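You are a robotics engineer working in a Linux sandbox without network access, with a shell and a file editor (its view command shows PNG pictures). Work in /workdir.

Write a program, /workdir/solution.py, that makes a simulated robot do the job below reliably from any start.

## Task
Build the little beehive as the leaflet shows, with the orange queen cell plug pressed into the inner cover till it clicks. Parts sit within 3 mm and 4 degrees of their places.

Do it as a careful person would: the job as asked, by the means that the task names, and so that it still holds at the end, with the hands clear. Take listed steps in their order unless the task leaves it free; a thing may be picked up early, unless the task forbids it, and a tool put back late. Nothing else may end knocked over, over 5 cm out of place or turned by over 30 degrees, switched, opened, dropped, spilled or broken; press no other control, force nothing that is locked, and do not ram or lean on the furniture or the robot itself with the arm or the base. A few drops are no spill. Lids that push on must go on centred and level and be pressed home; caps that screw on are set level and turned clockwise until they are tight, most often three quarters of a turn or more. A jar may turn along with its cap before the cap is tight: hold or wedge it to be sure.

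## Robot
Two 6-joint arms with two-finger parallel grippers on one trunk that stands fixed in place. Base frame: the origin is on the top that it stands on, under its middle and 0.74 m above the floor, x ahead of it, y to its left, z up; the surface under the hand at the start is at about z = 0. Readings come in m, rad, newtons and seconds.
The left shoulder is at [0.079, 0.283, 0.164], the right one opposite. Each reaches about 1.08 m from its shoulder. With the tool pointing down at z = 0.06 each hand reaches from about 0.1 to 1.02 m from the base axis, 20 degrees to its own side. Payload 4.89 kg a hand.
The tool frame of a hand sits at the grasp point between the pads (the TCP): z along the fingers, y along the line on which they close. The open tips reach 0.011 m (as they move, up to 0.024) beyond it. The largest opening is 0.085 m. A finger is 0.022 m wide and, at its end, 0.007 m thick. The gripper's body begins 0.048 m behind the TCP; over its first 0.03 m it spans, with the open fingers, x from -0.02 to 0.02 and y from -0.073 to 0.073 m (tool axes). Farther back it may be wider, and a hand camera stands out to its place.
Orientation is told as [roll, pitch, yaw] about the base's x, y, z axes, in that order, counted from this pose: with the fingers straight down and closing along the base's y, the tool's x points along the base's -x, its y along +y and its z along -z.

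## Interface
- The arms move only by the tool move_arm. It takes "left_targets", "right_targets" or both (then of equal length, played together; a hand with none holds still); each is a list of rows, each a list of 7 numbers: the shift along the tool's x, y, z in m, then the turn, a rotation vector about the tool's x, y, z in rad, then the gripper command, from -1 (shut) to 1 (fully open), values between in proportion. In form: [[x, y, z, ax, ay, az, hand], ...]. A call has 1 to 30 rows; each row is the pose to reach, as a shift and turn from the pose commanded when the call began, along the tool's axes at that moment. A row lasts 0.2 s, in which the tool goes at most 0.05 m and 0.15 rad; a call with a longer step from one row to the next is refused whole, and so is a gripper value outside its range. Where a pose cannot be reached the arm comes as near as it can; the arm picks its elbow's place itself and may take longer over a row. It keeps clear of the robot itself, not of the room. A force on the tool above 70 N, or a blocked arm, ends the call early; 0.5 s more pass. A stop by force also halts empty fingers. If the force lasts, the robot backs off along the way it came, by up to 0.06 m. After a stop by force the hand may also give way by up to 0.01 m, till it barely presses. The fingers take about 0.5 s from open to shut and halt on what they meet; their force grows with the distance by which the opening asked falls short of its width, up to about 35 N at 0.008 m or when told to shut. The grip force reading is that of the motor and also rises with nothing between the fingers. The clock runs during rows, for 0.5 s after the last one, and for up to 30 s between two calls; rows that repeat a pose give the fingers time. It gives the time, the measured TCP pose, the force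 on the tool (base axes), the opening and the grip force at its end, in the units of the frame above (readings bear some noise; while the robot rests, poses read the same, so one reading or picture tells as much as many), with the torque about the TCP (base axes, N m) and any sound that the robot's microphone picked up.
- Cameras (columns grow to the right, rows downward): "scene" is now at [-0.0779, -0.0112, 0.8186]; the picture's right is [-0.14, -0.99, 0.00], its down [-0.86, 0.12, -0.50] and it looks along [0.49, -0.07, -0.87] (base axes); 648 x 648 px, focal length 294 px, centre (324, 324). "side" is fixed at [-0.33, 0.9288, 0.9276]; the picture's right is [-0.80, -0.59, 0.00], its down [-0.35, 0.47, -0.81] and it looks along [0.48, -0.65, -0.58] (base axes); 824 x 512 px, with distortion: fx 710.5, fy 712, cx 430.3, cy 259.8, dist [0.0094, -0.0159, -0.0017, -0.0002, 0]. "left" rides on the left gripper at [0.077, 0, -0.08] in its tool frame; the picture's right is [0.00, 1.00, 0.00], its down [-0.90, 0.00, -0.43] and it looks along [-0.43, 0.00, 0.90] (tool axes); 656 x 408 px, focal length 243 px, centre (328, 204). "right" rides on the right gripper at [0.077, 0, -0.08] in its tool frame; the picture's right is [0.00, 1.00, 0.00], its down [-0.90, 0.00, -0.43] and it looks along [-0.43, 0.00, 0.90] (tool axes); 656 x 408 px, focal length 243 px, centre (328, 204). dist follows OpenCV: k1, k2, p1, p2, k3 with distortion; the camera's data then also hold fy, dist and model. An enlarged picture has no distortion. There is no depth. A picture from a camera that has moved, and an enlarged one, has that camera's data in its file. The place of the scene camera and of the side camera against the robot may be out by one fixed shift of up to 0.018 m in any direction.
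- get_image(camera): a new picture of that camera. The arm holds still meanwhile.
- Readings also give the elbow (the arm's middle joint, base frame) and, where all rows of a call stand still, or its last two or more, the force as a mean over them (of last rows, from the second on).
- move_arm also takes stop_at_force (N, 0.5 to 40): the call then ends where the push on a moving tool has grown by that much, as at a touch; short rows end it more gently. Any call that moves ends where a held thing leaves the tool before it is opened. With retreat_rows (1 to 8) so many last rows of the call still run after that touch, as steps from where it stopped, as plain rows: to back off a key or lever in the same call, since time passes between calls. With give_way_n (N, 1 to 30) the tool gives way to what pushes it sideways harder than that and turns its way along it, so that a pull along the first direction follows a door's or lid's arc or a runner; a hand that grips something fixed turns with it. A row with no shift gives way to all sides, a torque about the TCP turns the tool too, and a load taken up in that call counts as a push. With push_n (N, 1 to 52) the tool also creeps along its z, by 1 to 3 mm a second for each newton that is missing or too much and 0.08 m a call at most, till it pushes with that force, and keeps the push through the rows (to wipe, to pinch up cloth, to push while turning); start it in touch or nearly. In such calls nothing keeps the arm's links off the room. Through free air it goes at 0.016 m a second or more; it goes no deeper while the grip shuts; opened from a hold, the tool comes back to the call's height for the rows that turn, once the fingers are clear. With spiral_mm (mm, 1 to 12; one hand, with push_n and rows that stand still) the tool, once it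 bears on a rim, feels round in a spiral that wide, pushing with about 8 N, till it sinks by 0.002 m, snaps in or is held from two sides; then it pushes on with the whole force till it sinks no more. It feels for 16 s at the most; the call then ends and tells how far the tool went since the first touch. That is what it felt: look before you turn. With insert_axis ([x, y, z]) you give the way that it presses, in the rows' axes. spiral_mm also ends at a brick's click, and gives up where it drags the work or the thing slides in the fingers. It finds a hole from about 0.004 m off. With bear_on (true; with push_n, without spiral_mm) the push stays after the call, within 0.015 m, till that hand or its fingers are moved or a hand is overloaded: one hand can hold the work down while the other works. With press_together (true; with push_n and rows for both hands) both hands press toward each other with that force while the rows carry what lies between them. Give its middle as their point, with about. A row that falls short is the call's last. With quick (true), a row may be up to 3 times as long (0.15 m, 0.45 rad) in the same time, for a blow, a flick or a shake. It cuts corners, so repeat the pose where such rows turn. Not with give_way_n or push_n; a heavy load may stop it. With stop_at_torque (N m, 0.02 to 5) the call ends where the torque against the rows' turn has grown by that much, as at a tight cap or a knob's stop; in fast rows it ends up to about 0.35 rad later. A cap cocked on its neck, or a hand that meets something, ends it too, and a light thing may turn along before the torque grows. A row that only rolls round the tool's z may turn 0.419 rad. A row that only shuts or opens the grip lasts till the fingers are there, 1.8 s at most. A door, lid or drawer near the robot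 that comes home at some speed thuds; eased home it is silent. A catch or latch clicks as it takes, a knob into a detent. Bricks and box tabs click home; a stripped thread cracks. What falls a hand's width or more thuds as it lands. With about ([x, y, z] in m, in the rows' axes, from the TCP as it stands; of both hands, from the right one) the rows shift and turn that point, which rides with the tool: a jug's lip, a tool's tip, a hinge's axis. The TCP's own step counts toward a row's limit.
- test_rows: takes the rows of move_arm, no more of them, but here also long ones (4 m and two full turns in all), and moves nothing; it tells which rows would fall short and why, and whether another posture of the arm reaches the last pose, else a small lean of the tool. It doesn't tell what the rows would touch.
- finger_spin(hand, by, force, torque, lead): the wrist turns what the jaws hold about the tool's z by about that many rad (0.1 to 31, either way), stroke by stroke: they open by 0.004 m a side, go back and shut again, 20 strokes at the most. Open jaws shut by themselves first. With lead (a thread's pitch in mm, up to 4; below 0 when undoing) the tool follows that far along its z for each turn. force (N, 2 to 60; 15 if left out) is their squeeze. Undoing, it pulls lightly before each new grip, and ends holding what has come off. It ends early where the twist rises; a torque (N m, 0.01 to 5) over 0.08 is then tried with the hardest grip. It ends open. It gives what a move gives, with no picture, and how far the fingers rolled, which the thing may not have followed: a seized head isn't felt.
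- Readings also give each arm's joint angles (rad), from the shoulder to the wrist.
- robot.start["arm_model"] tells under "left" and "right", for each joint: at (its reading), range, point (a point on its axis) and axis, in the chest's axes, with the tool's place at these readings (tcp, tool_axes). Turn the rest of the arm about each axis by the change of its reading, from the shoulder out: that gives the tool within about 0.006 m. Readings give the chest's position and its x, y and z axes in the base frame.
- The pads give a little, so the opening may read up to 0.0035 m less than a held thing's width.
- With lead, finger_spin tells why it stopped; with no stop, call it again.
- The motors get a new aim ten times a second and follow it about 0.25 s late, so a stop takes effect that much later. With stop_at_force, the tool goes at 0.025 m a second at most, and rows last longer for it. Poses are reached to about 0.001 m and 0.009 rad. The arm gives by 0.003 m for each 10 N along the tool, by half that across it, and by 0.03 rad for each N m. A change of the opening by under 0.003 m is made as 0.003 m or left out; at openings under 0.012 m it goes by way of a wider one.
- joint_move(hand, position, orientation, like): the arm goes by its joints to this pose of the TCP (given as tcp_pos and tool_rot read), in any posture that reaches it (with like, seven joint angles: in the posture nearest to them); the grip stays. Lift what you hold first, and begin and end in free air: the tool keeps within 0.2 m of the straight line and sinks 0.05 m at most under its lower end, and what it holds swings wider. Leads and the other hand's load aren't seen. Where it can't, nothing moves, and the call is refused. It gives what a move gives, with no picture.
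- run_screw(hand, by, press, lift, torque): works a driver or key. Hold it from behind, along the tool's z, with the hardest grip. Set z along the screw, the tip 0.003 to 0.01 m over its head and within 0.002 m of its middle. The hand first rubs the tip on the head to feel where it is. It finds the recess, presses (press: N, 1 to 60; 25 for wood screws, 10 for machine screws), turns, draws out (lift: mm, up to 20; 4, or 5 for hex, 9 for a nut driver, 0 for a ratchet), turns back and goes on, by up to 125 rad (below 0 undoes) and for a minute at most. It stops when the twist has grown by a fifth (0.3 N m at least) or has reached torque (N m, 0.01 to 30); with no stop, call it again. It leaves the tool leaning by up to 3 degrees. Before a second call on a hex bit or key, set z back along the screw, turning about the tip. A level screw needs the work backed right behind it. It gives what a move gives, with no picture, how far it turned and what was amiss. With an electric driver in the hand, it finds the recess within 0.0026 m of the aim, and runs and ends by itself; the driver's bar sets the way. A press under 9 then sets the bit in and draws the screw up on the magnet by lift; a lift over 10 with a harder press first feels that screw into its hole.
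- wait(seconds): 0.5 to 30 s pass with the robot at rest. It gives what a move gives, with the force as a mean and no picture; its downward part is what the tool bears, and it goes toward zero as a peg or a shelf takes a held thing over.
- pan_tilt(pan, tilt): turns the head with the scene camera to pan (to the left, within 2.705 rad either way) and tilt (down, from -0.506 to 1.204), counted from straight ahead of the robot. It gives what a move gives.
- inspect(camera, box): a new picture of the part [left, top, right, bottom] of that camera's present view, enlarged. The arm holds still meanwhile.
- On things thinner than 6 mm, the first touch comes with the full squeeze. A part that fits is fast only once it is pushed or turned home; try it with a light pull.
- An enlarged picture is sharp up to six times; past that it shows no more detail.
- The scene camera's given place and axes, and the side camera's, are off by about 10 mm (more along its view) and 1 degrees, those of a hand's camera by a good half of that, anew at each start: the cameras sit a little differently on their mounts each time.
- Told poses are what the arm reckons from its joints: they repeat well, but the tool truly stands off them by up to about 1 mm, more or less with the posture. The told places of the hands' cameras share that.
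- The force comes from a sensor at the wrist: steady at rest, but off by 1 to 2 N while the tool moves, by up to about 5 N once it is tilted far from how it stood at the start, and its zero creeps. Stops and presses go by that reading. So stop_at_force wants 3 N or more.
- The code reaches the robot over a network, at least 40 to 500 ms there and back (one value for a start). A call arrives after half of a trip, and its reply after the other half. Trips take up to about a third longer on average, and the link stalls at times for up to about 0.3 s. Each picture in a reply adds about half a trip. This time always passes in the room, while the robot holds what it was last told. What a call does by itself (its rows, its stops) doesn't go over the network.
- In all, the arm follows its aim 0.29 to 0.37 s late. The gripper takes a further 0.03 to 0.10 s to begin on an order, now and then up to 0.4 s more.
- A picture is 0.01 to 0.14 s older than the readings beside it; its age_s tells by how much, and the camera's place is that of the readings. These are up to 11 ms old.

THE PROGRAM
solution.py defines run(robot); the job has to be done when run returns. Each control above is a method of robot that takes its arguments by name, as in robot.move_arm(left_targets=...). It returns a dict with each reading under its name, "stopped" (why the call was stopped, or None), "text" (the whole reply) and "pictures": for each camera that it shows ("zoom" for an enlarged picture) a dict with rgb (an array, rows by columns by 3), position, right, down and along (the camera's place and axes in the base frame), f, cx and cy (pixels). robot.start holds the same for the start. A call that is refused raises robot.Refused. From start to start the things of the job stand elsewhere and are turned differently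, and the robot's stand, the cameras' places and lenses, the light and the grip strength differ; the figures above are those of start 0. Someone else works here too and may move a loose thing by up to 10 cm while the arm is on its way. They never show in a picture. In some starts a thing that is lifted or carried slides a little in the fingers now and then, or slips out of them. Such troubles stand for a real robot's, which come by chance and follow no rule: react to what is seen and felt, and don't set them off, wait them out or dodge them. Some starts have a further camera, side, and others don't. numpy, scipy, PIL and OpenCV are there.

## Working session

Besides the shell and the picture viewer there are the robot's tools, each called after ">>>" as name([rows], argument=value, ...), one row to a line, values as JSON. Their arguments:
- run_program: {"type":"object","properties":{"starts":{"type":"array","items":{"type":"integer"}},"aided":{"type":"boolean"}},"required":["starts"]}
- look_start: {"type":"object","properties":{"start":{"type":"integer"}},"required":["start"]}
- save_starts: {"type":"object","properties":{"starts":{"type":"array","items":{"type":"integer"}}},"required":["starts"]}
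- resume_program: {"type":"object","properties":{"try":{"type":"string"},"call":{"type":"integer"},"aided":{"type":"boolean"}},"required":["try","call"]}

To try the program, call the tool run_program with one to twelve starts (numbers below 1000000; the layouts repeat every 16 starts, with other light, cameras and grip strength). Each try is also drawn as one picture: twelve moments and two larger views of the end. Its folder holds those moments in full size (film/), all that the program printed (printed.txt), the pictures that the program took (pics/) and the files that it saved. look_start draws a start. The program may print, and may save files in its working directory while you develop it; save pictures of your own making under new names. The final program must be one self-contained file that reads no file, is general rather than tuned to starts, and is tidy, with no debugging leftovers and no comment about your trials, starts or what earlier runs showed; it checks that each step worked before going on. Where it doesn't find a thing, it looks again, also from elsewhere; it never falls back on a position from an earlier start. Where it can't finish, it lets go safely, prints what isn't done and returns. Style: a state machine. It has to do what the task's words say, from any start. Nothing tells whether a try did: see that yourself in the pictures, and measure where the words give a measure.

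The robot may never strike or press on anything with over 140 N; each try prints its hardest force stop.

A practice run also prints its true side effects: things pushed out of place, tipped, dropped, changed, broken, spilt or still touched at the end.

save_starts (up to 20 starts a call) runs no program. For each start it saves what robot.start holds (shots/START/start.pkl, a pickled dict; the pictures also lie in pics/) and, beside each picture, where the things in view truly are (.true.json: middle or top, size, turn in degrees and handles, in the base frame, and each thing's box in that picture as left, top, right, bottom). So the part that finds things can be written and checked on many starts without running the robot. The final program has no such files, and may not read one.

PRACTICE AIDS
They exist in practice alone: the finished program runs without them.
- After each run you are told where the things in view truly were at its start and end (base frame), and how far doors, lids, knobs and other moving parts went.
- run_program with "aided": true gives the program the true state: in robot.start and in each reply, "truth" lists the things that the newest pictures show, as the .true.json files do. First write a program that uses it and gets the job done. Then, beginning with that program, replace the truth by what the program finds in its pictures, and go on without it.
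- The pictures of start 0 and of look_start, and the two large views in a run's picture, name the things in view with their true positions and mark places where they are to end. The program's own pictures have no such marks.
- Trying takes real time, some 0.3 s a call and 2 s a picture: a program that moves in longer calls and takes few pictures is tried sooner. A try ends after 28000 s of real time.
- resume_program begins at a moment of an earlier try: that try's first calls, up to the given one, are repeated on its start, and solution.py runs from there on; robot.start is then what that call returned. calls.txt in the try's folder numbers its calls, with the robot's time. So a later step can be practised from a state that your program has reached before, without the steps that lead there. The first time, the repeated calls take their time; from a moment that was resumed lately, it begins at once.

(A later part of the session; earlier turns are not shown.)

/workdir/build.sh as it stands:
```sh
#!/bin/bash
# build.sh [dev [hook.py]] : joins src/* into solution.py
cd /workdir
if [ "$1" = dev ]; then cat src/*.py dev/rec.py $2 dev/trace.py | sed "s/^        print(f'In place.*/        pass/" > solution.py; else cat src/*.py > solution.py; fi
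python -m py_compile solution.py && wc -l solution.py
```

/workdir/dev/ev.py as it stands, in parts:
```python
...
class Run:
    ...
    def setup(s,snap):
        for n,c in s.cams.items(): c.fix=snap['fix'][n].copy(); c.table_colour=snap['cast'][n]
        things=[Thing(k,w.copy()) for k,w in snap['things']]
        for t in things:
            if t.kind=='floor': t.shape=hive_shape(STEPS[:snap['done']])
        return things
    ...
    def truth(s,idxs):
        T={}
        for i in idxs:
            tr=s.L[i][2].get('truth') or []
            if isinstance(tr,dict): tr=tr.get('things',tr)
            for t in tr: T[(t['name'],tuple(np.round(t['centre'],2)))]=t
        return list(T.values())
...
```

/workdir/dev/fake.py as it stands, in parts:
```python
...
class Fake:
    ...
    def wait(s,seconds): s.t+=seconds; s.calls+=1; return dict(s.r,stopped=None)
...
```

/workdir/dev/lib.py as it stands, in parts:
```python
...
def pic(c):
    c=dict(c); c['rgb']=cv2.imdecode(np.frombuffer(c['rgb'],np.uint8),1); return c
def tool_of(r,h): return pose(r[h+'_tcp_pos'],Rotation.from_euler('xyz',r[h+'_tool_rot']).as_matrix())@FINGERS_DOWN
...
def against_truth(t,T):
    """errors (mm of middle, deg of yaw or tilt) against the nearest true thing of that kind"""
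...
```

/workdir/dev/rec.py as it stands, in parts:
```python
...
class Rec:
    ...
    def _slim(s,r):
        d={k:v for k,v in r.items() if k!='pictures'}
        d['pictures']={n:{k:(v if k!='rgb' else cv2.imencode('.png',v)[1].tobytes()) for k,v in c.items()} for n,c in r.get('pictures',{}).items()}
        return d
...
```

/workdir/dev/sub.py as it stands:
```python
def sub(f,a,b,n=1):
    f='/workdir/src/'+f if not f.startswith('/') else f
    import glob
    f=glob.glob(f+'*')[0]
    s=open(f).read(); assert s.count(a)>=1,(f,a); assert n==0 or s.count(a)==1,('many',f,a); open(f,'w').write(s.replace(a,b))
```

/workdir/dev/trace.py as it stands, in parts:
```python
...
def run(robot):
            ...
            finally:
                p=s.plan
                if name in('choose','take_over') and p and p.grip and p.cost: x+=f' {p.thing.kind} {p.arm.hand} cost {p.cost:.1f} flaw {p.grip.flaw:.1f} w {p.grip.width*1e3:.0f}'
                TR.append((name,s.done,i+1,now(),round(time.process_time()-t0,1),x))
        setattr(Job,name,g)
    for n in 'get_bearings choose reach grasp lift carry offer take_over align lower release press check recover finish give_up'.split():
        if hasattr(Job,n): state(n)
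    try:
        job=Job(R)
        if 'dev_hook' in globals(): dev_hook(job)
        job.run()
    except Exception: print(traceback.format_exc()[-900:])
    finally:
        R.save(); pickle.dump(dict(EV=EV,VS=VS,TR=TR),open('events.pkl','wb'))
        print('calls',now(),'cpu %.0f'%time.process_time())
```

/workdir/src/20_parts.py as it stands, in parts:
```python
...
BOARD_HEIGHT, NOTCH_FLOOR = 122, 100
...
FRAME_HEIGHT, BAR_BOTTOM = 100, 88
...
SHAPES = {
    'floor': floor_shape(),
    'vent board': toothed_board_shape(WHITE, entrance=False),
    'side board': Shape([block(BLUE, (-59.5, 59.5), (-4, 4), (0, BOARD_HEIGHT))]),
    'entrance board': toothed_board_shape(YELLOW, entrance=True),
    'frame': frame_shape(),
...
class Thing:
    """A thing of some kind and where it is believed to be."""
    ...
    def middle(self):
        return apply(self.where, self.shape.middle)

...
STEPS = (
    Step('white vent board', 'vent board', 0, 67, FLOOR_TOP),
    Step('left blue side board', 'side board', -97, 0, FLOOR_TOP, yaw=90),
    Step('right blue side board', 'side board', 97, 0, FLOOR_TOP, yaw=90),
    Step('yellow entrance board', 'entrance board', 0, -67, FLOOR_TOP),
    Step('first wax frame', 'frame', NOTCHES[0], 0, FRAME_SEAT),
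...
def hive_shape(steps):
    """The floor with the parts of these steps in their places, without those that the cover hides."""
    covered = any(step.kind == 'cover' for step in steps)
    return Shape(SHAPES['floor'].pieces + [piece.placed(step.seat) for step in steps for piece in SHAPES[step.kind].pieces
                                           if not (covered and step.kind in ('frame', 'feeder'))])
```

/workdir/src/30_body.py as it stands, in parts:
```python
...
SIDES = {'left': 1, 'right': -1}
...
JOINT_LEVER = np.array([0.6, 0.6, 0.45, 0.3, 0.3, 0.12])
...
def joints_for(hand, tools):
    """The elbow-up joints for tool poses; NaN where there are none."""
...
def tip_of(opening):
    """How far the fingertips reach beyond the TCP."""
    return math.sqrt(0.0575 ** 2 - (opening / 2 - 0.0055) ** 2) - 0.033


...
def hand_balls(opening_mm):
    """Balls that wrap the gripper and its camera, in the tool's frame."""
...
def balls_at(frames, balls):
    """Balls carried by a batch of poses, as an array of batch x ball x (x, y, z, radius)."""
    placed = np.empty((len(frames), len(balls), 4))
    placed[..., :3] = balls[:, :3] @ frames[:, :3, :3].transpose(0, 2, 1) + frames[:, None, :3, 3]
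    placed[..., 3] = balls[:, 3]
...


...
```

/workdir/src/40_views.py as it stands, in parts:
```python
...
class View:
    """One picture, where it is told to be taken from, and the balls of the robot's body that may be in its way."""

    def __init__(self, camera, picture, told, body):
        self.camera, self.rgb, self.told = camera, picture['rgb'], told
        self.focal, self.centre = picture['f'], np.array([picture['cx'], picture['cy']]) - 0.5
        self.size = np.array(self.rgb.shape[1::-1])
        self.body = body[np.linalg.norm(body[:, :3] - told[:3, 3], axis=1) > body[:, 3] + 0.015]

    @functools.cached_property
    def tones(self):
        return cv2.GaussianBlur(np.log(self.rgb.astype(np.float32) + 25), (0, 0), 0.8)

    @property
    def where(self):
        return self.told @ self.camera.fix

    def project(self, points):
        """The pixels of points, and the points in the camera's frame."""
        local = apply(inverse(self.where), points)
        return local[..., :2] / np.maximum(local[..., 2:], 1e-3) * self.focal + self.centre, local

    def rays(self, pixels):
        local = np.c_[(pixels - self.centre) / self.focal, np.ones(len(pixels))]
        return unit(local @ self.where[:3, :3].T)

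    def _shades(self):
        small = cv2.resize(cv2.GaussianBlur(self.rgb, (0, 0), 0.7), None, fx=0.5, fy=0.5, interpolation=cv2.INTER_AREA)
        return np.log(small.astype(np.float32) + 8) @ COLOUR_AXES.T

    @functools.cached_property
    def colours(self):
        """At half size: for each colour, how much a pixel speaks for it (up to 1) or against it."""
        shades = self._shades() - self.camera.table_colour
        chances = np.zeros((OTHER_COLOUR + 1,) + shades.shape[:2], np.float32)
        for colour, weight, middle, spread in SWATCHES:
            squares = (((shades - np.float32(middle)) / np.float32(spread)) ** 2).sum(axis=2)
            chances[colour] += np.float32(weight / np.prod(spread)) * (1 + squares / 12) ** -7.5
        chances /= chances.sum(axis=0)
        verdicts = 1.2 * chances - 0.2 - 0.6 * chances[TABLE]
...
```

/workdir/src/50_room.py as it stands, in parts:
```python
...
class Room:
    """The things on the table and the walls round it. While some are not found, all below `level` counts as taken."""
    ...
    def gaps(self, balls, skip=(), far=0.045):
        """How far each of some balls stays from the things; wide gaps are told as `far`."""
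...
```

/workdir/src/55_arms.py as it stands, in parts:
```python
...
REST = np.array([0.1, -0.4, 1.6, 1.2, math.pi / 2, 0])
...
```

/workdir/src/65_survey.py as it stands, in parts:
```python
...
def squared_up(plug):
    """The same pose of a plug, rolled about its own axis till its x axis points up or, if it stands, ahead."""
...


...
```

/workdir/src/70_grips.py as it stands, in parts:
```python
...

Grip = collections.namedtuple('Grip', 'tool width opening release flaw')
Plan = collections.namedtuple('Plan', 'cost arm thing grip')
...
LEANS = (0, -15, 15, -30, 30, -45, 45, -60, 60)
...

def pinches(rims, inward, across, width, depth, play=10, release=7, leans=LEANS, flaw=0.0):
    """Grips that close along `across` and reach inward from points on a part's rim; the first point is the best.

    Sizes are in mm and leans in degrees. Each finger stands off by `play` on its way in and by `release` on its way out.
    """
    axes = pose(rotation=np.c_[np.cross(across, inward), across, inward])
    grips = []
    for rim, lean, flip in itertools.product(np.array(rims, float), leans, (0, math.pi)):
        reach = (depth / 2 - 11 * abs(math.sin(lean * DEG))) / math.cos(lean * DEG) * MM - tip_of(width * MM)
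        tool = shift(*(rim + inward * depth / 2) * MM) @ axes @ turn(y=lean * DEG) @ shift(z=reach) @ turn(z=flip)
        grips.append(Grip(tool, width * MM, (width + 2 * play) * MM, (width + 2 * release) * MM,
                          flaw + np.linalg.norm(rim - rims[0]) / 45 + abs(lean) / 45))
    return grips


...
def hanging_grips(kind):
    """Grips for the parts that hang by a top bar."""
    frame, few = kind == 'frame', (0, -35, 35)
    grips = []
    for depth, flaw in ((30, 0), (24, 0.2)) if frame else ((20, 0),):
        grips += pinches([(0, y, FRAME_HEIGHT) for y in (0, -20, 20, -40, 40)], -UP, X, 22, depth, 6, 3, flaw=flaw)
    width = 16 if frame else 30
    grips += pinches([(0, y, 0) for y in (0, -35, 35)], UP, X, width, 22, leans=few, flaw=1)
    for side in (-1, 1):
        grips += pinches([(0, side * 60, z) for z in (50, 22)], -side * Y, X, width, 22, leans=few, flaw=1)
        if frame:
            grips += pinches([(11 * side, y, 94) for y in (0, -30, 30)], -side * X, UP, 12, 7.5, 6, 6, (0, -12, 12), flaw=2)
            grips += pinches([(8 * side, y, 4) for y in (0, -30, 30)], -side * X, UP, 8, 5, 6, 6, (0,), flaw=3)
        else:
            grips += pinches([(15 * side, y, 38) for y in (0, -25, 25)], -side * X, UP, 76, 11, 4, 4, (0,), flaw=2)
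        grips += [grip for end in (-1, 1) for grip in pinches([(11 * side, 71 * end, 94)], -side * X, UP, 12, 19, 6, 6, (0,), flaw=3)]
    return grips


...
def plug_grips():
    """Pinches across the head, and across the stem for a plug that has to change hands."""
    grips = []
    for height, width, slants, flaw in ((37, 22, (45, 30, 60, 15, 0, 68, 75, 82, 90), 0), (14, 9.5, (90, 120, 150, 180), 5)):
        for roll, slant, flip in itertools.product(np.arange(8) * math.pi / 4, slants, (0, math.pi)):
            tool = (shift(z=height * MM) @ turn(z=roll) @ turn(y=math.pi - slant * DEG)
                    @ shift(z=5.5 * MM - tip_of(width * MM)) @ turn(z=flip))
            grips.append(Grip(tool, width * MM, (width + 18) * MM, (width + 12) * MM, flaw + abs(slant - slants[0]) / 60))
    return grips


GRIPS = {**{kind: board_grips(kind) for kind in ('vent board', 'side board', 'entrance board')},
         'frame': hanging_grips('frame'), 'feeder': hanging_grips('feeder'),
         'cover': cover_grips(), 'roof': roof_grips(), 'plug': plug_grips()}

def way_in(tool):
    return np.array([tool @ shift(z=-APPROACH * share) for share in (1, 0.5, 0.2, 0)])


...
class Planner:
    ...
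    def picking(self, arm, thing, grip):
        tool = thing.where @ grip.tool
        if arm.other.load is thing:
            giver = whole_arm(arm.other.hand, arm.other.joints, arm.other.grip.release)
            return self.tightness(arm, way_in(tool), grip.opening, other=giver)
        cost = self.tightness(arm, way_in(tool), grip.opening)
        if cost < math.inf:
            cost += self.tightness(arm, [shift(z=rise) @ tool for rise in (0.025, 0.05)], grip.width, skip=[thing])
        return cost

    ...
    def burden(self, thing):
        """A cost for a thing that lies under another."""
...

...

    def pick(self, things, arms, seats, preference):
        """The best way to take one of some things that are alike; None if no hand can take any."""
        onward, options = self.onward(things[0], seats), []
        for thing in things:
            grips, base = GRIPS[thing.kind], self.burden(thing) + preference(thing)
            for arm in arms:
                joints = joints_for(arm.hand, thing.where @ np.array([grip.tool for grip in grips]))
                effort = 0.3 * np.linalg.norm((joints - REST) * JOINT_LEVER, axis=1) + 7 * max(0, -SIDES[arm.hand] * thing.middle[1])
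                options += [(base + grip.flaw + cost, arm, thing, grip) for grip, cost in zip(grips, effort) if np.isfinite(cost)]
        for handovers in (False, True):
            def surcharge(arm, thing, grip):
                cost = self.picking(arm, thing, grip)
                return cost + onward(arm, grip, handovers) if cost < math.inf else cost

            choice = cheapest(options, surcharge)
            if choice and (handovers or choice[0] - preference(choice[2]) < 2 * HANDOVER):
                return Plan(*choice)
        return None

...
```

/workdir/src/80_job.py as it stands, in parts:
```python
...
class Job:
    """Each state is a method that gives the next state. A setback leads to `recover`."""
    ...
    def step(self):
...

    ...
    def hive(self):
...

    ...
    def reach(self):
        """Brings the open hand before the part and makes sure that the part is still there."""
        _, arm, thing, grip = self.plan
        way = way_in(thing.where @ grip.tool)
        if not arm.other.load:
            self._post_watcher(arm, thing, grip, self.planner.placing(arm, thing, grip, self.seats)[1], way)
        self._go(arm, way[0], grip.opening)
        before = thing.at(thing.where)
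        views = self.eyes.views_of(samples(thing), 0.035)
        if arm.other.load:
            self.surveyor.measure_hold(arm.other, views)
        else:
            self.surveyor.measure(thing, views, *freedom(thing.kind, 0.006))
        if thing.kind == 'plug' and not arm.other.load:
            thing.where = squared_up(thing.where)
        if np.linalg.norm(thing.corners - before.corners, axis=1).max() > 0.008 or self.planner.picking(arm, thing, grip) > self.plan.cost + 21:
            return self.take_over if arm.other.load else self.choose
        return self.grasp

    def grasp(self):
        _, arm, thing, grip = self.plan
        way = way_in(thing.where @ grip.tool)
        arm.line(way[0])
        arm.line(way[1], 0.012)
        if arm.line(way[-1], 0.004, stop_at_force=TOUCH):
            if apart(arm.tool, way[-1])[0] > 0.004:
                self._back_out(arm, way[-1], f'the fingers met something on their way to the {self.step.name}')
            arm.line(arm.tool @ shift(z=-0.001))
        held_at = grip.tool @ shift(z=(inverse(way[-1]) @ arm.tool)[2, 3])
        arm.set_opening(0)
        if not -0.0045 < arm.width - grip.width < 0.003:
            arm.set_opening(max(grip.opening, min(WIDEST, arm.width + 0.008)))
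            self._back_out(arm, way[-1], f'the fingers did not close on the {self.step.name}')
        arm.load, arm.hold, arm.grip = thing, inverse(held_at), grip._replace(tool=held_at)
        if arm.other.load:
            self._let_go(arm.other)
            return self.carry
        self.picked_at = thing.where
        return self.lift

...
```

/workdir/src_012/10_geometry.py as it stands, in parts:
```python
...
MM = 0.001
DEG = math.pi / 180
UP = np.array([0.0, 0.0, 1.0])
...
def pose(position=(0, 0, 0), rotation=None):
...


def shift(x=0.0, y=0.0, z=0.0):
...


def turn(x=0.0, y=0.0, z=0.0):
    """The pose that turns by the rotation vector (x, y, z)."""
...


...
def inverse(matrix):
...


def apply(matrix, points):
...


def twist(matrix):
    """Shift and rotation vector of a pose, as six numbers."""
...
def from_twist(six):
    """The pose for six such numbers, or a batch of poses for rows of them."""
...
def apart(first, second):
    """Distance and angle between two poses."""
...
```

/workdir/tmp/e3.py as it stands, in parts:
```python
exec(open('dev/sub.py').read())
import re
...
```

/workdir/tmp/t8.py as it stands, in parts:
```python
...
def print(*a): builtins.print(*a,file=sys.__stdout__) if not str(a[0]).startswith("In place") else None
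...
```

View /workdir/tmp/a.png

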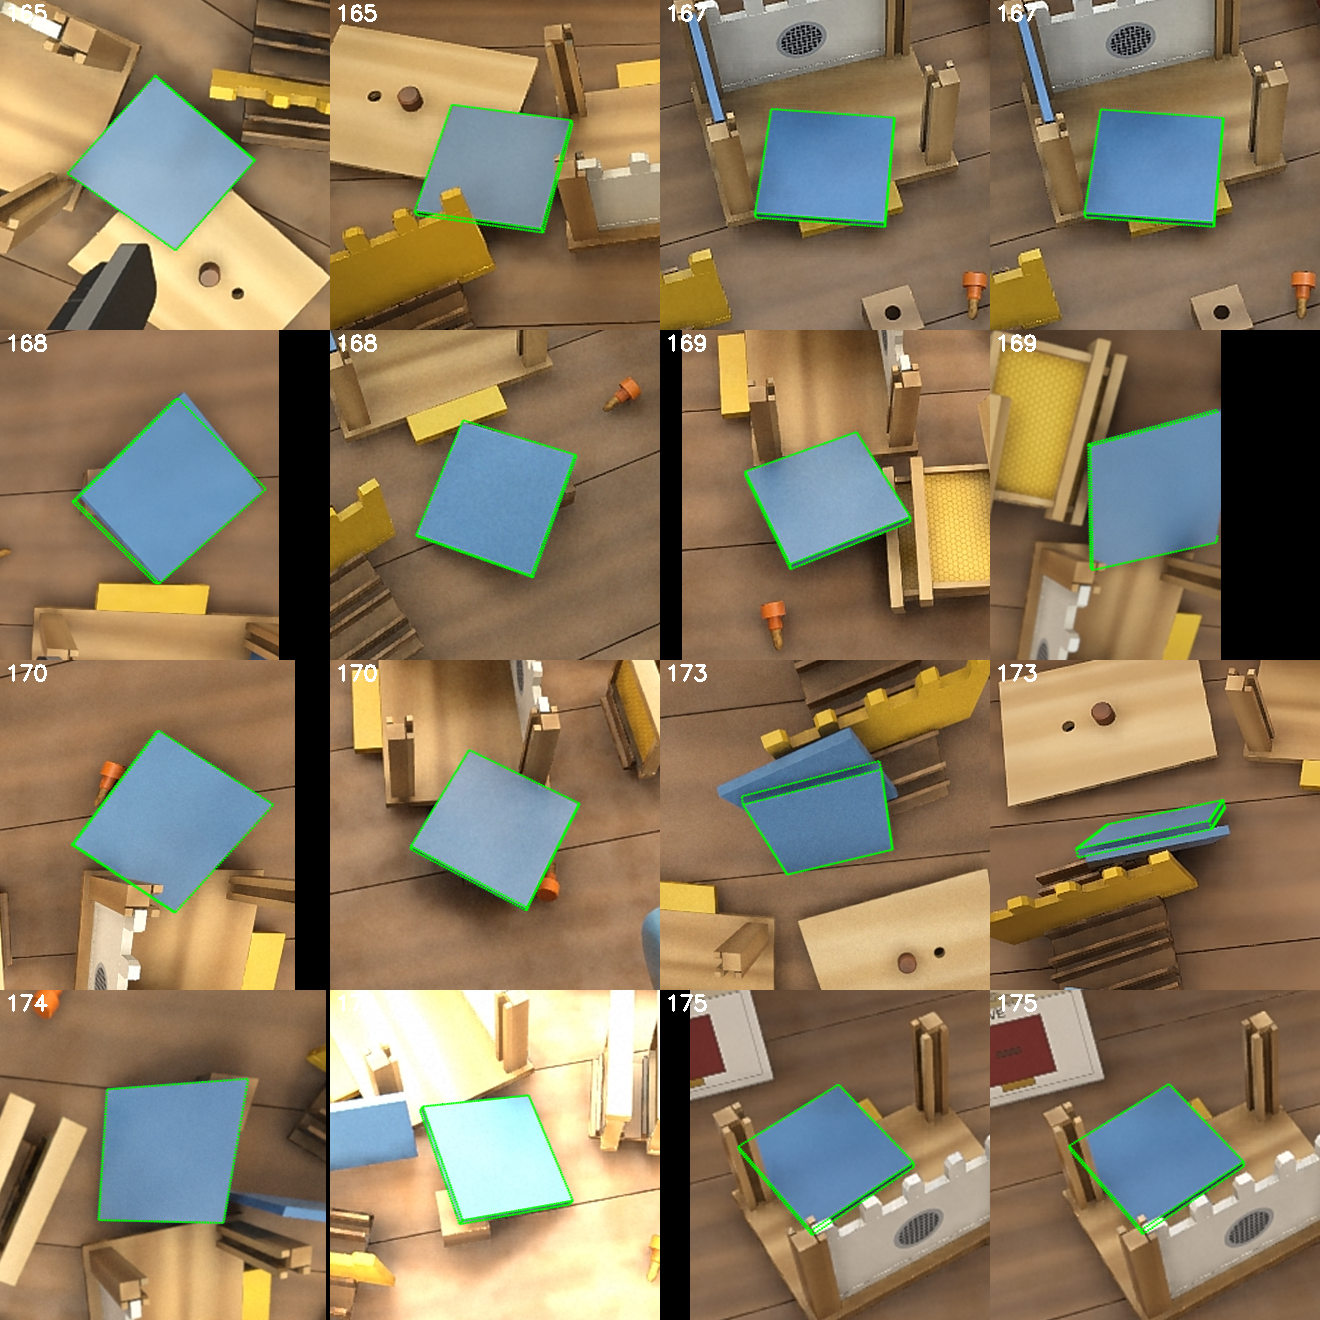

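```bash
cd /workdir; python - <<'E'
exec(open('dev/sub.py').read())
sub('70',"'Grip', 'tool width opening release flaw')","'Grip', 'tool entry width opening release flaw')")
sub('70','''def pinches(rims, inward, across, width, depth, play=10, release=7, leans=LEANS, flaw=0.0):
    """Grips that close along `across` and reach inward from points on a part's rim; the first point is the best.

    Sizes are in mm and leans in degrees. Each finger stands off by `play` on its way in and by `release` on its way out.
    """
    axes = pose(rotation=np.c_[np.cross(across, inward), across, inward])
    grips = []
    for rim, lean, flip in itertools.product(np.array(rims, float), leans, (0, math.pi)):
        reach = (depth / 2 - 11 * abs(math.sin(lean * DEG))) / math.cos(lean * DEG) * MM - tip_of(width * MM)
        tool = shift(*(rim + inward * depth / 2) * MM) @ axes @ turn(y=lean * DEG) @ shift(z=reach) @ turn(z=flip)
        grips.append(Grip(tool, width * MM, (width + 2 * play) * MM, (width + 2 * release) * MM,
                          flaw + np.linalg.norm(rim - rims[0]) / 45 + abs(lean) / 45))
    return grips
''','''def pinches(rims, inward, across, width, depth, play=10, release=7, leans=LEANS, flaw=0.0, slant=0):
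    """Grips that close along `across` and reach inward from points on a part's rim; the first point is the best.

    Sizes are in mm and angles in degrees. Each finger stands off by `play` on its way in and by `release` on its way out.
    With a slant the hand enters across the rim, and the part swings into line with the fingers as it is lifted.
    """
    axes = pose(rotation=np.c_[np.cross(across, inward), across, inward])
    side, opening = math.copysign(MM, slant), width + 2 * play + abs(slant) / 45 * (depth + width)
    askew = shift(y=-side * width / 2) @ turn(x=slant * DEG) @ shift(y=side * (opening / 2 - play))
    grips = []
    for lean, flip in itertools.product(leans, (0, math.pi)):
        reach = (depth / 2 - 11 * abs(math.sin(lean * DEG))) / math.cos(lean * DEG) * MM - tip_of(width * MM)
        hand = shift(z=depth / 2 * MM) @ turn(y=lean * DEG) @ shift(z=reach) @ turn(z=flip)
        for rim in np.array(rims, float):
            base = shift(*rim * MM) @ axes
            grips.append(Grip(base @ hand, base @ askew @ hand, width * MM, opening * MM, (width + 2 * release) * MM,
                              flaw + np.linalg.norm(rim - rims[0]) / 45 + abs(lean) / 45))
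    return grips
''')
sub('70',"grips.append(Grip(tool, width * MM, (width + 18)","grips.append(Grip(tool, tool, width * MM, (width + 18)")
sub('70','''            grips += pinches([(8 * side, y, 4) for y in (0, -30, 30)], -side * X, UP, 8, 5, 6, 6, (0,), flaw=3)
''','''            grips += pinches([(8 * side, y, 4) for y in (0, -30, 30)], -side * X, UP, 8, 5, 6, 6, (0,), flaw=3)
            grips += [grip for end in (-1, 1) for grip in pinches([(11 * side, 71 * end, 94)], -side * X, UP, 12, 19, 6, 6, (0,), flaw=3)]
''')
sub('70','''        grips += [grip for end in (-1, 1) for grip in pinches([(11 * side, 71 * end, 94)], -side * X, UP, 12, 19, 6, 6, (0,), flaw=3)]
    return grips
''','''    return grips
''')
sub('70','''

def way_in(tool):''','''

@functools.cache
def scoops(kind):
    """Slanting grips that get one finger under the rim of a flat part that has fallen."""
    shares = np.array([0, -0.45, 0.45, -0.85, 0.85])
    if kind.endswith('board'):
        half = SHAPES[kind].high[0] / MM
        rims = [([(x, 0, z) for x in half * shares[kind == 'entrance board' and not z:]], inward, Y, 8) for z, inward in ((0, UP), (BOARD_HEIGHT, -UP))]
        rims += [([(side * half, 0, 61 + z) for z in 58 * shares], -side * X, Y, 8) for side in (-1, 1)]
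    elif kind in ('frame', 'feeder'):
        width = 16 if kind == 'frame' else 30
        rims = [([(0, y, z) for y in 58 * shares], inward, X, across) for z, inward, across in ((0, UP, width), (FRAME_HEIGHT, -UP, 22))]
        rims += [([(0, side * 60, z) for z in (40, 15, 62)], -side * Y, X, width) for side in (-1, 1)]
    elif kind == 'cover':
        rims = [([(x, 79 * side, 9) for x in 109 * shares], -side * Y, UP, 6) for side in (-1, 1)]
    else:
        rims = []
    return [grip for rim, depth, slant in itertools.product(rims, (18, 10), (-45, -30, -17, 17, 30, 45))
            for grip in pinches(*rim, depth, 3, 7, (0, -30, 30), 3 + abs(slant) / 30 + (18 - depth) / 6, slant)]


def way_in(tool):''')
sub('70','''        tool = thing.where @ grip.tool
        if arm.other.load is thing:''','''        tool = thing.where @ grip.entry
        if arm.other.load is thing:''')
sub('70','''    def pick(self, things, arms, seats, preference):
        """The best way to take one of some things that are alike; None if no hand can take any."""
        onward, options = self.onward(things[0], seats), []
        for thing in things:
            grips, base = GRIPS[thing.kind], self.burden(thing) + preference(thing)
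            for arm in arms:
                joints = joints_for(arm.hand, thing.where @ np.array([grip.tool for grip in grips]))
                effort = 0.3 * np.linalg.norm((joints - REST) * JOINT_LEVER, axis=1) + 7 * max(0, -SIDES[arm.hand] * thing.middle[1])
                options += [(base + grip.flaw + cost, arm, thing, grip) for grip, cost in zip(grips, effort) if np.isfinite(cost)]
''','''    def openings(self, thing, arms):
        """(cost, arm, thing, grip) for each grip that a hand reaches and that is not plainly blocked."""
        grips, options = GRIPS[thing.kind] + ([] if any(arm.other.load for arm in arms) else scoops(thing.kind)), []
        entries = thing.where @ np.array([grip.entry for grip in grips])
        for arm in arms:
            joints = joints_for(arm.hand, entries)
            efforts = 0.3 * np.linalg.norm((joints - REST) * JOINT_LEVER, axis=1) + 7 * max(0, -SIDES[arm.hand] * thing.middle[1])
            for opening in {grip.opening for grip in grips}:
                chosen = np.flatnonzero(np.isfinite(efforts) & [grip.opening == opening for grip in grips])
                balls = balls_at(entries[chosen], hand_balls(round(opening / MM))[::3])
                roomy = np.minimum(self.room.gaps(balls, [thing], 0.001), balls[..., 2] - balls[..., 3]).min(axis=1) > -0.004
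                options += [(grips[k].flaw + efforts[k], arm, thing, grips[k]) for k in chosen[roomy]]
        return options

    def pick(self, things, arms, seats, preference):
        """The best way to take one of some things that are alike; None if no hand can take any."""
        onward, options = self.onward(things[0], seats), []
        for thing in things:
            base = self.burden(thing) + preference(thing)
            options += [(base + cost, *rest) for cost, *rest in self.openings(thing, arms)]
''')
sub('80',"way = way_in(thing.where @ grip.tool)","way = way_in(thing.where @ grip.entry)",0)
sub('80','''        if not -0.0045 < arm.width - grip.width < 0.003:''','''        if not -0.0045 < arm.width - grip.width < 0.003 + 0.03 * apart(grip.entry, grip.tool)[1]:''')
E
cat > tmp/q7.py <<'E'
# offline pick plans at the last recorded survey of some runs
exec(open('/workdir/dev/fake.py').read().split("if __name__")[0])
exec(open('/workdir/dev/ev.py').read().split("if __name__")[0].split("read())",1)[1])
def job_at(p,which=-1):
    r=Run('runs/'+p); e=[e for e in r.EV if e['name']=='_take_stock'][which]; A=r.setup(e['after'])
    d=dict(r.L[0][2]); d['pictures']={n:pic(c) for n,c in d['pictures'].items()}
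    last=[x[2] for x in r.L[:e['at']+1] if 'left_tcp_pos' in x[2]][-1]; d.update({k:v for k,v in last.items() if k!='pictures'})
    F=Fake(d); job=F.job=Job(F); job.room.things=A; job.done=e['after']['done']; job.surveyor.hive=[t for t in A if t.kind=='floor'][0]
    y=job.hive.middle[1]; job.room.side_walls=(min(y-.66,-.5),max(y+.66,.5))
    return job
if __name__=='__main__':
  for p in sys.argv[1:]:
    job=job_at(p); k=job.step.kind
    t=min([t for t in job.room.things if t.kind==k],key=lambda t:abs(t.where[2,2])+t.middle[2]*5)
    if k=='plug': t.where=squared_up(t.where)
    t0=time.process_time(); O=job.planner.openings(t,job.arms.values()); t1=time.process_time()
    plan=job.planner.pick([t],job.arms.values(),job.seats,lambda t:0); t2=time.process_time()
    ok=sum(job.planner.picking(*o[1:])<math.inf for o in O)
    print(p,k,t.middle,len(O),ok,'cpu %.1f %.1f'%(t1-t0,t2-t1),plan and (round(plan.cost,1),plan.arm.hand,round(plan.grip.flaw,1),round(apart(plan.grip.entry,plan.grip.tool)[1]/DEG),round(job.planner.picking(*plan[1:]),1),(t.where@plan.grip.entry)[:3,2]))
E
OMP_NUM_THREADS=1 python tmp/q7.py 018_start165 018_start167 018_start168 018_start169 018_start170 018_start173 018_start174 018_start175 015_start141 015_start146 015_start147 015_start149
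```

```text
018_start165 side board [0.38 0.19 0.02] 84 14 cpu 0.2 1.3 (np.float64(10.8), 'left', np.float64(7.1), 45, np.float64(0.4), array([-0.69, -0.38, -0.61]))
018_start167 side board [ 0.4  -0.12  0.02] 91 4 cpu 0.2 1.2 (np.float64(10.6), 'right', np.float64(6.9), 45, np.float64(0.3), array([ 0.65, -0.27, -0.71]))
018_start168 side board [ 0.23 -0.13  0.02] 318 26 cpu 0.1 0.3 (np.float64(6.0), 'right', np.float64(5.2), 45, np.float64(0.6), array([-0.76, -0.06, -0.65]))
018_start169 side board [ 0.25 -0.04  0.04] 488 112 cpu 0.2 0.3 (np.float64(4.6), 'right', np.float64(4.0), 30, np.float64(0.2), array([ 0.15, -0.82, -0.55]))
018_start170 side board [ 0.24 -0.15  0.04] 510 35 cpu 0.1 2.4 (np.float64(8.2), 'right', np.float64(4.7), 17, np.float64(0.2), array([-0.62, -0.73, -0.28]))
018_start173 side board [0.28 0.22 0.05] 210 24 cpu 0.1 2.8 (np.float64(9.9), 'left', np.float64(6.0), 30, np.float64(0.6), array([-0.16,  0.74, -0.66]))
018_start174 side board [ 0.27 -0.07  0.03] 305 64 cpu 0.1 1.1 (np.float64(6.0), 'right', np.float64(4.6), 30, np.float64(0.9), array([ 0.83,  0.32, -0.46]))
018_start175 side board [ 0.51 -0.07  0.02] 158 34 cpu 0.1 1.6 (np.float64(7.4), 'right', np.float64(6.5), 45, np.float64(0.5), array([-0.39, -0.69, -0.61]))
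015_start141 frame [ 0.43 -0.02  0.06] 16 6 cpu 0.3 1.5 (np.float64(9.0), 'left', np.float64(2.3), 0, np.float64(1.0), array([-0.38,  0.17, -0.91]))
015_start146 feeder [ 0.4  -0.16  0.02] 21 2 cpu 0.2 0.3 (np.float64(15.1), 'right', np.float64(7.6), 45, np.float64(5.9), array([-0.51,  0.6 , -0.61]))
015_start147 vent board [0.4  0.17 0.02] 141 8 cpu 0.2 1.1 (np.float64(7.6), 'left', np.float64(6.7), 45, np.float64(0.5), array([ 0.21,  0.67, -0.72]))
015_start149 plug [0.07 0.03 0.01] 12 0 cpu 0.0 0.0 None
```

```bash
cd /workdir; cat > dev/resume.py <<'E'
# resume.py run[:stock_index] ... : writes tmp/hook_resume.py, which restores the job's state at those surveys
exec(open('/workdir/dev/ev.py').read().split("if __name__")[0])
import base64
S=[]
for a in sys.argv[1:]:
    p,which=(a+':-1').split(':')[:2]
    r=Run('runs/'+p); e=[e for e in r.EV if e['name']=='_take_stock'][int(which)]
    last=[x[2] for x in r.L[:e['at']+1] if 'left_tcp_pos' in x[2]][-1]
    S.append((np.r_[last['left_tcp_pos'],last['right_tcp_pos']],e['after'])); print(p,e['at'],'done',e['after']['done'])
open('tmp/hook_resume.py','w').write('''
import base64,pickle
SNAPS=pickle.loads(base64.b64decode(%r))
def dev_pre(R):
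    s=dict(R._r.wait(seconds=0.5)); s['pictures']={}
    for c in('scene','left','right'):
        r=R._r.get_image(camera=c); s['pictures'][c]=r['pictures'][c]
    R.start=s; R.log[0]=('start',{},R._slim(s))
def dev_hook(job):
    here=np.r_[job.robot.start['left_tcp_pos'],job.robot.start['right_tcp_pos']]
    snap=min(SNAPS,key=lambda s:np.abs(s[0]-here).max())[1]
    job.room.things=[Thing(k,from_twist(twist(w))) for k,w in snap['things']]; job.done=K=snap['done']; job.oriented=True
    job.surveyor.hive=[t for t in job.room.things if t.kind=='floor'][0]; job.hive.shape=hive_shape(STEPS[:K])
    y=job.hive.middle[1]; job.room.side_walls=(min(y-.66,-.5),max(y+.66,.5))
    for c in job.eyes.cameras: c.fix=snap['fix'][c.name]; c.table_colour=snap['cast'][c.name]
    job.get_bearings=job.recover
    choose=Job.choose
    last=max(k for k,s in enumerate(STEPS) if s.kind==STEPS[K].kind)
    Job.choose=lambda s: None if s.done>last else choose(s)
'''%base64.b64encode(pickle.dumps(S,protocol=4)).decode())
E
python - <<'E'
exec(open('/workdir/dev/sub.py').read())
sub('/workdir/dev/trace.py',"        job=Job(R)\n","        if 'dev_pre' in globals(): dev_pre(R)\n        job=Job(R)\n")
E
python dev/resume.py 018_start165 018_start167 018_start168:4 018_start169 018_start170 018_start173 018_start174 018_start175 015_start147:1 015_start146:3 015_start149:2; ./build.sh dev tmp/hook_resume.py; python - <<'E'
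exec(open('/workdir/dev/ev.py').read().split("if __name__")[0])
for p in '018_start168 015_start147 015_start146 015_start149 015_start141'.split():
    r=Run('runs/'+p); print(p,[(e['at'],e['after']['done']) for e in r.EV if e['name']=='_take_stock'])
E
```

```text
018_start165 162 done 2
018_start167 160 done 2
018_start168 204 done 2
018_start169 140 done 2
018_start170 185 done 2
018_start173 172 done 1
018_start174 136 done 1
018_start175 179 done 1
015_start147 82 done 0
015_start146 339 done 7
015_start149 341 done 9
2234 solution.py
018_start168 [(60, 0), (82, 0), (155, 2), (178, 2), (204, 2), (221, 2), (232, 2), (243, 2), (254, 2), (265, 2), (276, 2), (287, 2)]
015_start147 [(59, 0), (82, 0), (92, 0), (103, 0), (113, 0), (123, 0), (132, 0), (142, 0)]
015_start146 [(57, 0), (82, 0), (239, 5), (339, 7), (358, 7), (381, 7), (400, 7), (424, 7), (444, 7), (468, 7)]
015_start149 [(57, 0), (83, 0), (341, 9), (351, 9), (361, 9), (371, 9), (381, 9), (392, 9), (402, 9)]
015_start141 [(59, 0), (185, 4), (192, 4), (281, 5), (287, 5), (296, 5), (385, 5), (399, 5), (413, 5), (429, 5), (442, 5), (457, 5)]
```

>>> resume_program(try="018_start165", call=162, aided=true)

```text
start 165: the program ran to its end; ended at 427 s after 61 calls; force stops 0; side effects: none; picture: runs/019_start165/film.png
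truly, at the start (base frame, m): hive floor middle [0.401, 0.017, 0.068], turned 97.0 degrees; blue side board middle [0.167, 0.237, 0.069], turned -67.0 degrees; blue side board middle [0.2, 0.251, 0.069], turned -67.0 degrees; yellow entrance board middle [0.241, 0.268, 0.069], turned -67.0 degrees; white vent board middle [0.281, 0.286, 0.069], turned -67.0 degrees; wax frame middle [0.213, -0.191, 0.058], turned -86.0 degrees; wax frame middle [0.216, -0.237, 0.058], turned -86.0 degrees; wax frame middle [0.219, -0.283, 0.058], turned -86.0 degrees; fondant feeder middle [0.349, -0.402, 0.05], turned -64.0 degrees; inner cover middle [0.455, 0.283, 0.014], turned -103.0 degrees; hive roof middle [0.554, -0.281, 0.034], turned -79.0 degrees; queen cell plug middle [0.117, 0.059, 0.008], turned 30.0 degrees; board rack middle [0.221, 0.26, 0.013], turned -67.0 degrees; cell block middle [0.226, -0.03, 0.017], turned -90.0 degrees; hand brush middle [0.74, -0.42, 0.039], turned -82.0 degrees; frame rack middle [0.216, -0.237, 0.011], turned -86.0 degrees
truly, at the end (base frame, m): hive floor middle [0.401, 0.017, 0.068], turned 97.0 degrees; blue side board middle [0.375, 0.112, 0.075], turned -173.0 degrees; blue side board middle [0.398, -0.081, 0.075], turned 7.0 degrees; yellow entrance board middle [0.248, 0.272, 0.069], turned -67.0 degrees; white vent board middle [0.319, 0.007, 0.075], turned -83.0 degrees; wax frame middle [0.213, -0.191, 0.058], turned -86.0 degrees; wax frame middle [0.216, -0.237, 0.058], turned -86.0 degrees; wax frame middle [0.219, -0.283, 0.058], turned -86.0 degrees; fondant feeder middle [0.349, -0.402, 0.05], turned -64.0 degrees; inner cover middle [0.455, 0.283, 0.014], turned -103.0 degrees; hive roof middle [0.554, -0.281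, 0.034], turned -79.0 degrees; queen cell plug middle [0.117, 0.059, 0.008], turned 30.0 degrees; cell block middle [0.226, -0.03, 0.017], turned -90.0 degrees; board rack middle [0.221, 0.26, 0.013], turned -67.0 degrees; beehive leaflet middle [0.706, 0.251, 0.133], turned -91.0 degrees; frame rack middle [0.216, -0.237, 0.011], turned -86.0 degrees
calls 57 cpu 11
```

>>> resume_program(try="018_start167", call=160, aided=true)

```text
start 167: the program ran to its end; ended at 559 s after 185 calls; force stops 0; side effects: none; picture: runs/020_start167/film.png
truly, at the start (base frame, m): hive floor middle [0.438, -0.132, 0.068], turned -92.0 degrees; blue side board middle [0.193, 0.097, 0.069], turned -91.0 degrees; blue side board middle [0.237, 0.096, 0.069], turned -91.0 degrees; yellow entrance board middle [0.281, 0.095, 0.069], turned -91.0 degrees; white vent board middle [0.325, 0.094, 0.069], turned -91.0 degrees; wax frame middle [0.308, -0.312, 0.058], turned -117.0 degrees; wax frame middle [0.287, -0.353, 0.058], turned -117.0 degrees; wax frame middle [0.267, -0.394, 0.058], turned -117.0 degrees; fondant feeder middle [0.178, -0.535, 0.05], turned -18.0 degrees; inner cover middle [0.468, 0.191, 0.014], turned -91.0 degrees; hive roof middle [0.491, -0.468, 0.034], turned 87.0 degrees; queen cell plug middle [0.229, -0.209, 0.008], turned 157.0 degrees; hand brush middle [0.74, -0.52, 0.039], turned -82.0 degrees; beehive leaflet middle [0.693, 0.216, 0.133], turned -92.0 degrees; board rack middle [0.259, 0.095, 0.013], turned -91.0 degrees; frame rack middle [0.287, -0.353, 0.011], turned -117.0 degrees
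truly, at the end (base frame, m): hive floor middle [0.441, -0.132, 0.068], turned -92.0 degrees; blue side board middle [0.403, -0.122, 0.018], turned -23.0 degrees; blue side board middle [0.459, -0.035, 0.075], turned -2.0 degrees; yellow entrance board middle [0.273, 0.096, 0.069], turned -91.0 degrees; white vent board middle [0.522, -0.135, 0.075], turned -92.0 degrees; wax frame middle [0.308, -0.312, 0.058], turned -117.0 degrees; wax frame middle [0.287, -0.353, 0.058], turned -117.0 degrees; wax frame middle [0.267, -0.394, 0.058], turned -117.0 degrees; fondant feeder middle [0.178, -0.535, 0.05], turned -18.0 degrees; inner cover middle [0.468, 0.191, 0.014], turned -91.0 degrees; hive roof middle [0.491, -0.468, 0.034], turned 87.0 degrees; queen cell plug middle [0.229, -0.209, 0.008], turned 157.0 degrees
Setback: the fingers met something on their way to the right blue side board
Setback: the fingers met something on their way to the right blue side board
Setback: the fingers met something on their way to the right blue side board
Setback: the fingers met something on their way to the right blue side board
Setback: the fingers met something on their way to the right blue side board
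Setback: the fingers met something on their way to the right blue side board
Setback: the fingers met something on their way to the right blue side board
Setback: the fingers met something on their way to the right blue side board
Not done: right blue side board, yellow entrance board, first wax frame, second wax frame, third wax frame, fondant feeder, inner cover, queen cell plug, roof
calls 181 cpu 43
```

>>> resume_program(try="018_start170", call=185, aided=true)

```text
start 170: the program ran to its end; ended at 498 s after 64 calls; force stops 0; side effects: none; picture: runs/021_start170/film.png
truly, at the start (base frame, m): hive floor middle [0.403, -0.132, 0.068], turned 173.0 degrees; blue side board middle [0.122, 0.094, 0.069], turned -58.0 degrees; blue side board middle [0.16, 0.117, 0.069], turned -58.0 degrees; yellow entrance board middle [0.197, 0.14, 0.069], turned -58.0 degrees; white vent board middle [0.235, 0.163, 0.069], turned -58.0 degrees; wax frame middle [0.336, -0.323, 0.058], turned -92.0 degrees; wax frame middle [0.335, -0.369, 0.058], turned -92.0 degrees; wax frame middle [0.334, -0.415, 0.058], turned -92.0 degrees; fondant feeder middle [0.332, -0.533, 0.05], turned -42.0 degrees; inner cover middle [0.44, 0.238, 0.014], turned -122.0 degrees; hive roof middle [0.54, -0.425, 0.034], turned 87.0 degrees; queen cell plug middle [0.192, -0.192, 0.008], turned -26.0 degrees; beehive leaflet middle [0.717, 0.199, 0.133], turned -92.0 degrees; hand brush middle [0.74, -0.52, 0.039], turned -82.0 degrees
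truly, at the end (base frame, m): hive floor middle [0.403, -0.132, 0.068], turned 173.0 degrees; blue side board middle [0.304, -0.136, 0.075], turned -97.0 degrees; blue side board middle [0.496, -0.159, 0.075], turned -97.0 degrees; yellow entrance board middle [0.197, 0.14, 0.069], turned -58.0 degrees; white vent board middle [0.393, -0.214, 0.075], turned -7.0 degrees; wax frame middle [0.336, -0.323, 0.058], turned -92.0 degrees; wax frame middle [0.335, -0.369, 0.058], turned -92.0 degrees; wax frame middle [0.334, -0.415, 0.058], turned -92.0 degrees; fondant feeder middle [0.332, -0.533, 0.05], turned -42.0 degrees; inner cover middle [0.44, 0.238, 0.014], turned -122.0 degrees; hive roof middle [0.54, -0.425, 0.034], turned 87.0 degrees; queen cell plug middle [0.192, -0.192, 0.008], turned -26.0 degrees; cell block middle [0.226, -0.13, 0.017], turned -91.0 degrees; frame rack middle [0.335, -0.369, 0.011], turned -92.0 degrees; board rack middle [0.178, 0.128, 0.013], turned -58.0 degrees
calls 60 cpu 14
```

```bash
cd /workdir; python dev/ev.py runs/019_start165 tr 0; python dev/ev.py runs/021_start170 tr 0; python dev/ev.py runs/020_start167 tr 0 | cut -c1-1500; cat > tmp/q8.py <<'E'
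exec(open('/workdir/dev/ev.py').read().split("if __name__")[0])
r=Run(sys.argv[1])
for n,d,a,b,cpu,x in r.TR:
    if n!='grasp': continue
    e=[e for e in r.EV if e['name']=='measure' and e['at']<a][-1]; A=r.setup(e['after']); t=A[e['k']]; R=Room(); R.things=A
    for i in range(a,b+1):
        nm,kw,rep=r.L[i]
        if 'stop_at_force' not in kw: continue
        h='left' if 'left_targets' in kw else 'right'; T=tool_of(rep,h); T0=tool_of(r.L[i-1][2],h); goal=T0@from_twist(kw[h+'_targets'][-1][:6]); w=rep[h+'_width']
        B=balls_at(goal[None],hand_balls(round(w/MM)))[0]
        print(i,h,'short %.1f'%(apart(T,goal)[0]*1e3),'w %.0f'%(w*1e3),'z',goal[:3,2],'tcp',(goal[:3,3]*1e3).round(),'F',rep[h+'_contact_force'],'table %.1f'%((B[:,2]-B[:,3]).min()*1e3),{o.kind[:6]:round(o.shape.gaps(apply(inverse(o.where),B[:,:3]),B[:,3],0.02).min()*1e3,1) for o in A if o.shape.gaps(apply(inverse(o.where),B[:,:3]),B[:,3],0.02).min()<0.008},against_truth(t,r.truth(e['views'])), 'then w %.1f'%(r.L[b][2][h+'_width']*1e3),(rep['stopped'] or '')[:60])
E
python tmp/q8.py runs/020_start167;python tmp/q8.py runs/019_start165;python tmp/q8.py runs/021_start170
```

```text
[2] recover:1(2.3s) choose:11(1.6s)<side board left cost 10.9 flaw 7.1 w 8> reach:11 grasp:18 lift:22 carry:23 offer:23 take_over:30<side board right cost 0.8 flaw 0.0 w 8> reach:30 grasp:36 carry:42 align:45 lower:50 release:52 check:54
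[3] choose:58

[2] recover:1(2.0s) choose:10(2.6s)<side board right cost 8.0 flaw 4.7 w 8> reach:10 grasp:16 lift:20 carry:21 offer:21 take_over:29<side board left cost 0.3 flaw 0.0 w 8> reach:29(2.1s) grasp:36 carry:42 align:48 lower:53 release:55 check:57
[3] choose:61

[2] recover:1(2.5s) choose:12<side board right cost -8.9 flaw 6.9 w 8> reach:12 grasp:18<!! the fingers met something on their way to the right blue side board> recover:22(2.4s) choose:33<side board right cost -8.0 flaw 6.9 w 8> reach:33 grasp:39<!! the fingers met something on their way to the right blue side board> recover:43(2.5s) choose:54<side board right cost -6.3 flaw 6.9 w 8> reach:54 grasp:60<!! the fingers met something on their way to the right blue side board> recover:64(2.6s) choose:75<side board right cost -4.8 flaw 6.9 w 8> reach:75 grasp:82<!! the fingers met something on their way to the right blue side board> recover:86(2.8s) choose:97<side board right cost -4.9 flaw 5.6 w 8> reach:97 choose:104<side board right cost -4.4 flaw 5.1 w 8> reach:104 grasp:109<!! the fingers met something on their way to the right blue side board> recover:113(3.3s) choose:125<side board right cost -2.9 flaw 6.9 w 8> reach:125 grasp:131<!! the fingers met something on their way to the right blue side board> recover:135(2.3s) choose:146<side board right cost -2.7 flaw 5.1 w 8> reach:146 grasp:153<!! the fingers met something on their way to the right blue side board> recover:157(3.1s) choose:169<side board right cost -1.3 flaw 6.9 w 8> reach:169 grasp:176<!! the fingers met something on their way to the right blue side board> give_up:180
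20 right short 12.4 w 32 z [ 0.65 -0.28 -0.71] tcp [ 325. -143.   34.] F [-0.3, -0.5, 1.9] table 1.5 {'floor': np.float64(6.5), 'side b': np.float64(3.0)} [ 0.65  0.15  0.18  0.   -0.  ] then w 32.0 stopped in row 8 (right hand): the force on the tool changed
41 right short 10.8 w 32 z [ 0.65 -0.28 -0.71] tcp [ 325. -144.   33.] F [0.1, -0.5, 3.0] table 1.4 {'floor': np.float64(6.3), 'side b': np.float64(3.0)} [ 0.69  0.09  0.08  0.   -0.03] then w 32.0 stopped in row 9 (right hand): the force on the tool changed
62 right short 10.5 w 32 z [ 0.65 -0.28 -0.71] tcp [ 325. -144.   33.] F [0.3, -1.0, 3.1] table 1.4 {'floor': np.float64(6.2), 'side b': np.float64(3.0)} [ 0.68  0.12  0.12  0.   -0.09] then w 32.0 stopped in row 9 (right hand): the force on the tool changed
84 right short 12.6 w 32 z [ 0.65 -0.28 -0.71] tcp [ 325. -144.   33.] F [-1.0, -1.2, 1.4] table 1.4 {'floor': np.float64(6.3), 'side b': np.float64(3.0)} [ 0.68  0.03  0.06  0.   -0.08] then w 31.7 stopped in row 8 (right hand): the force on the tool changed
111 right short 10.8 w 40 z [ 0.65 -0.27 -0.7 ] tcp [ 341. -125.   30.] F [-1.3, -0.5, 2.0] table -4.0 {'floor': np.float64(-3.5), 'side b': np.float64(3.0)} [ 0.3   0.31 -0.    0.   -0.34] then w 40.0 stopped in row 9 (right hand): the force on the tool changed
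133 right short 6.2 w 32 z [ 0.65 -0.28 -0.71] tcp [ 327. -144.   34.] F [0.0, -0.8, 3.6] table 1.9 {'floor': np.float64(6.3), 'side b': np.float64(3.0)} [-0.4  -0.03  0.5   0.    0.01] then w 32.3 stopped in row 9 (right hand): the force on the tool changed
155 right short 9.6 w 40 z [ 0.65 -0.27 -0.71] tcp [ 343. -126.   30.] F [-0.9, -1.1, 2.2] table -3.8 {'floor': np.float64(-3.7), 'side b': np.float64(3.0)} [-0.38  0.02  0.16  0.   -0.32] then w 40.0 stopped in row 9 (right hand): the force on the tool changed
178 right short 6.9 w 32 z [ 0.65 -0.27 -0.71] tcp [ 328. -144.   34.] F [0.1, -0.6, 2.3] table 1.7 {'floor': np.float64(6.5), 'side b': np.float64(3.0)} [-0.24 -0.13  0.35  0.   -0.18] then w 32.0 stopped in row 9 (right hand): the force on the tool changed
20 left short 0.9 w 32 z [-0.7  -0.38 -0.61] tcp [434. 167.  34.] F [1.4, -3.0, 0.2] table 1.8 {'cover': np.float64(-0.2), 'side b': np.float64(3.0)} [-0.32  0.17  0.04  0.    0.15] then w 16.8 
38 right short 0.3 w 28 z [-0.14  0.75 -0.65] tcp [434.  47. 417.] F [-1.6, -0.2, -1.2] table 393.7 {} [ 0.15  0.18  0.29  0.   -0.45] then w 8.2 
18 right short 1.0 w 24 z [-0.63 -0.72 -0.29] tcp [246. -68.  46.] F [3.0, -1.5, -4.7] table 2.0 {'side b': np.float64(3.4)} [ 0.75 -2.28  0.92  0.   -0.13] then w 11.2 
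38 left short 0.8 w 28 z [-0.4  -0.66  0.64] tcp [389.  70. 372.] F [1.1, 2.3, -2.8] table 246.3 {} [ 0.09  0.14 -0.37  0.   -0.02] then w 8.0 
```

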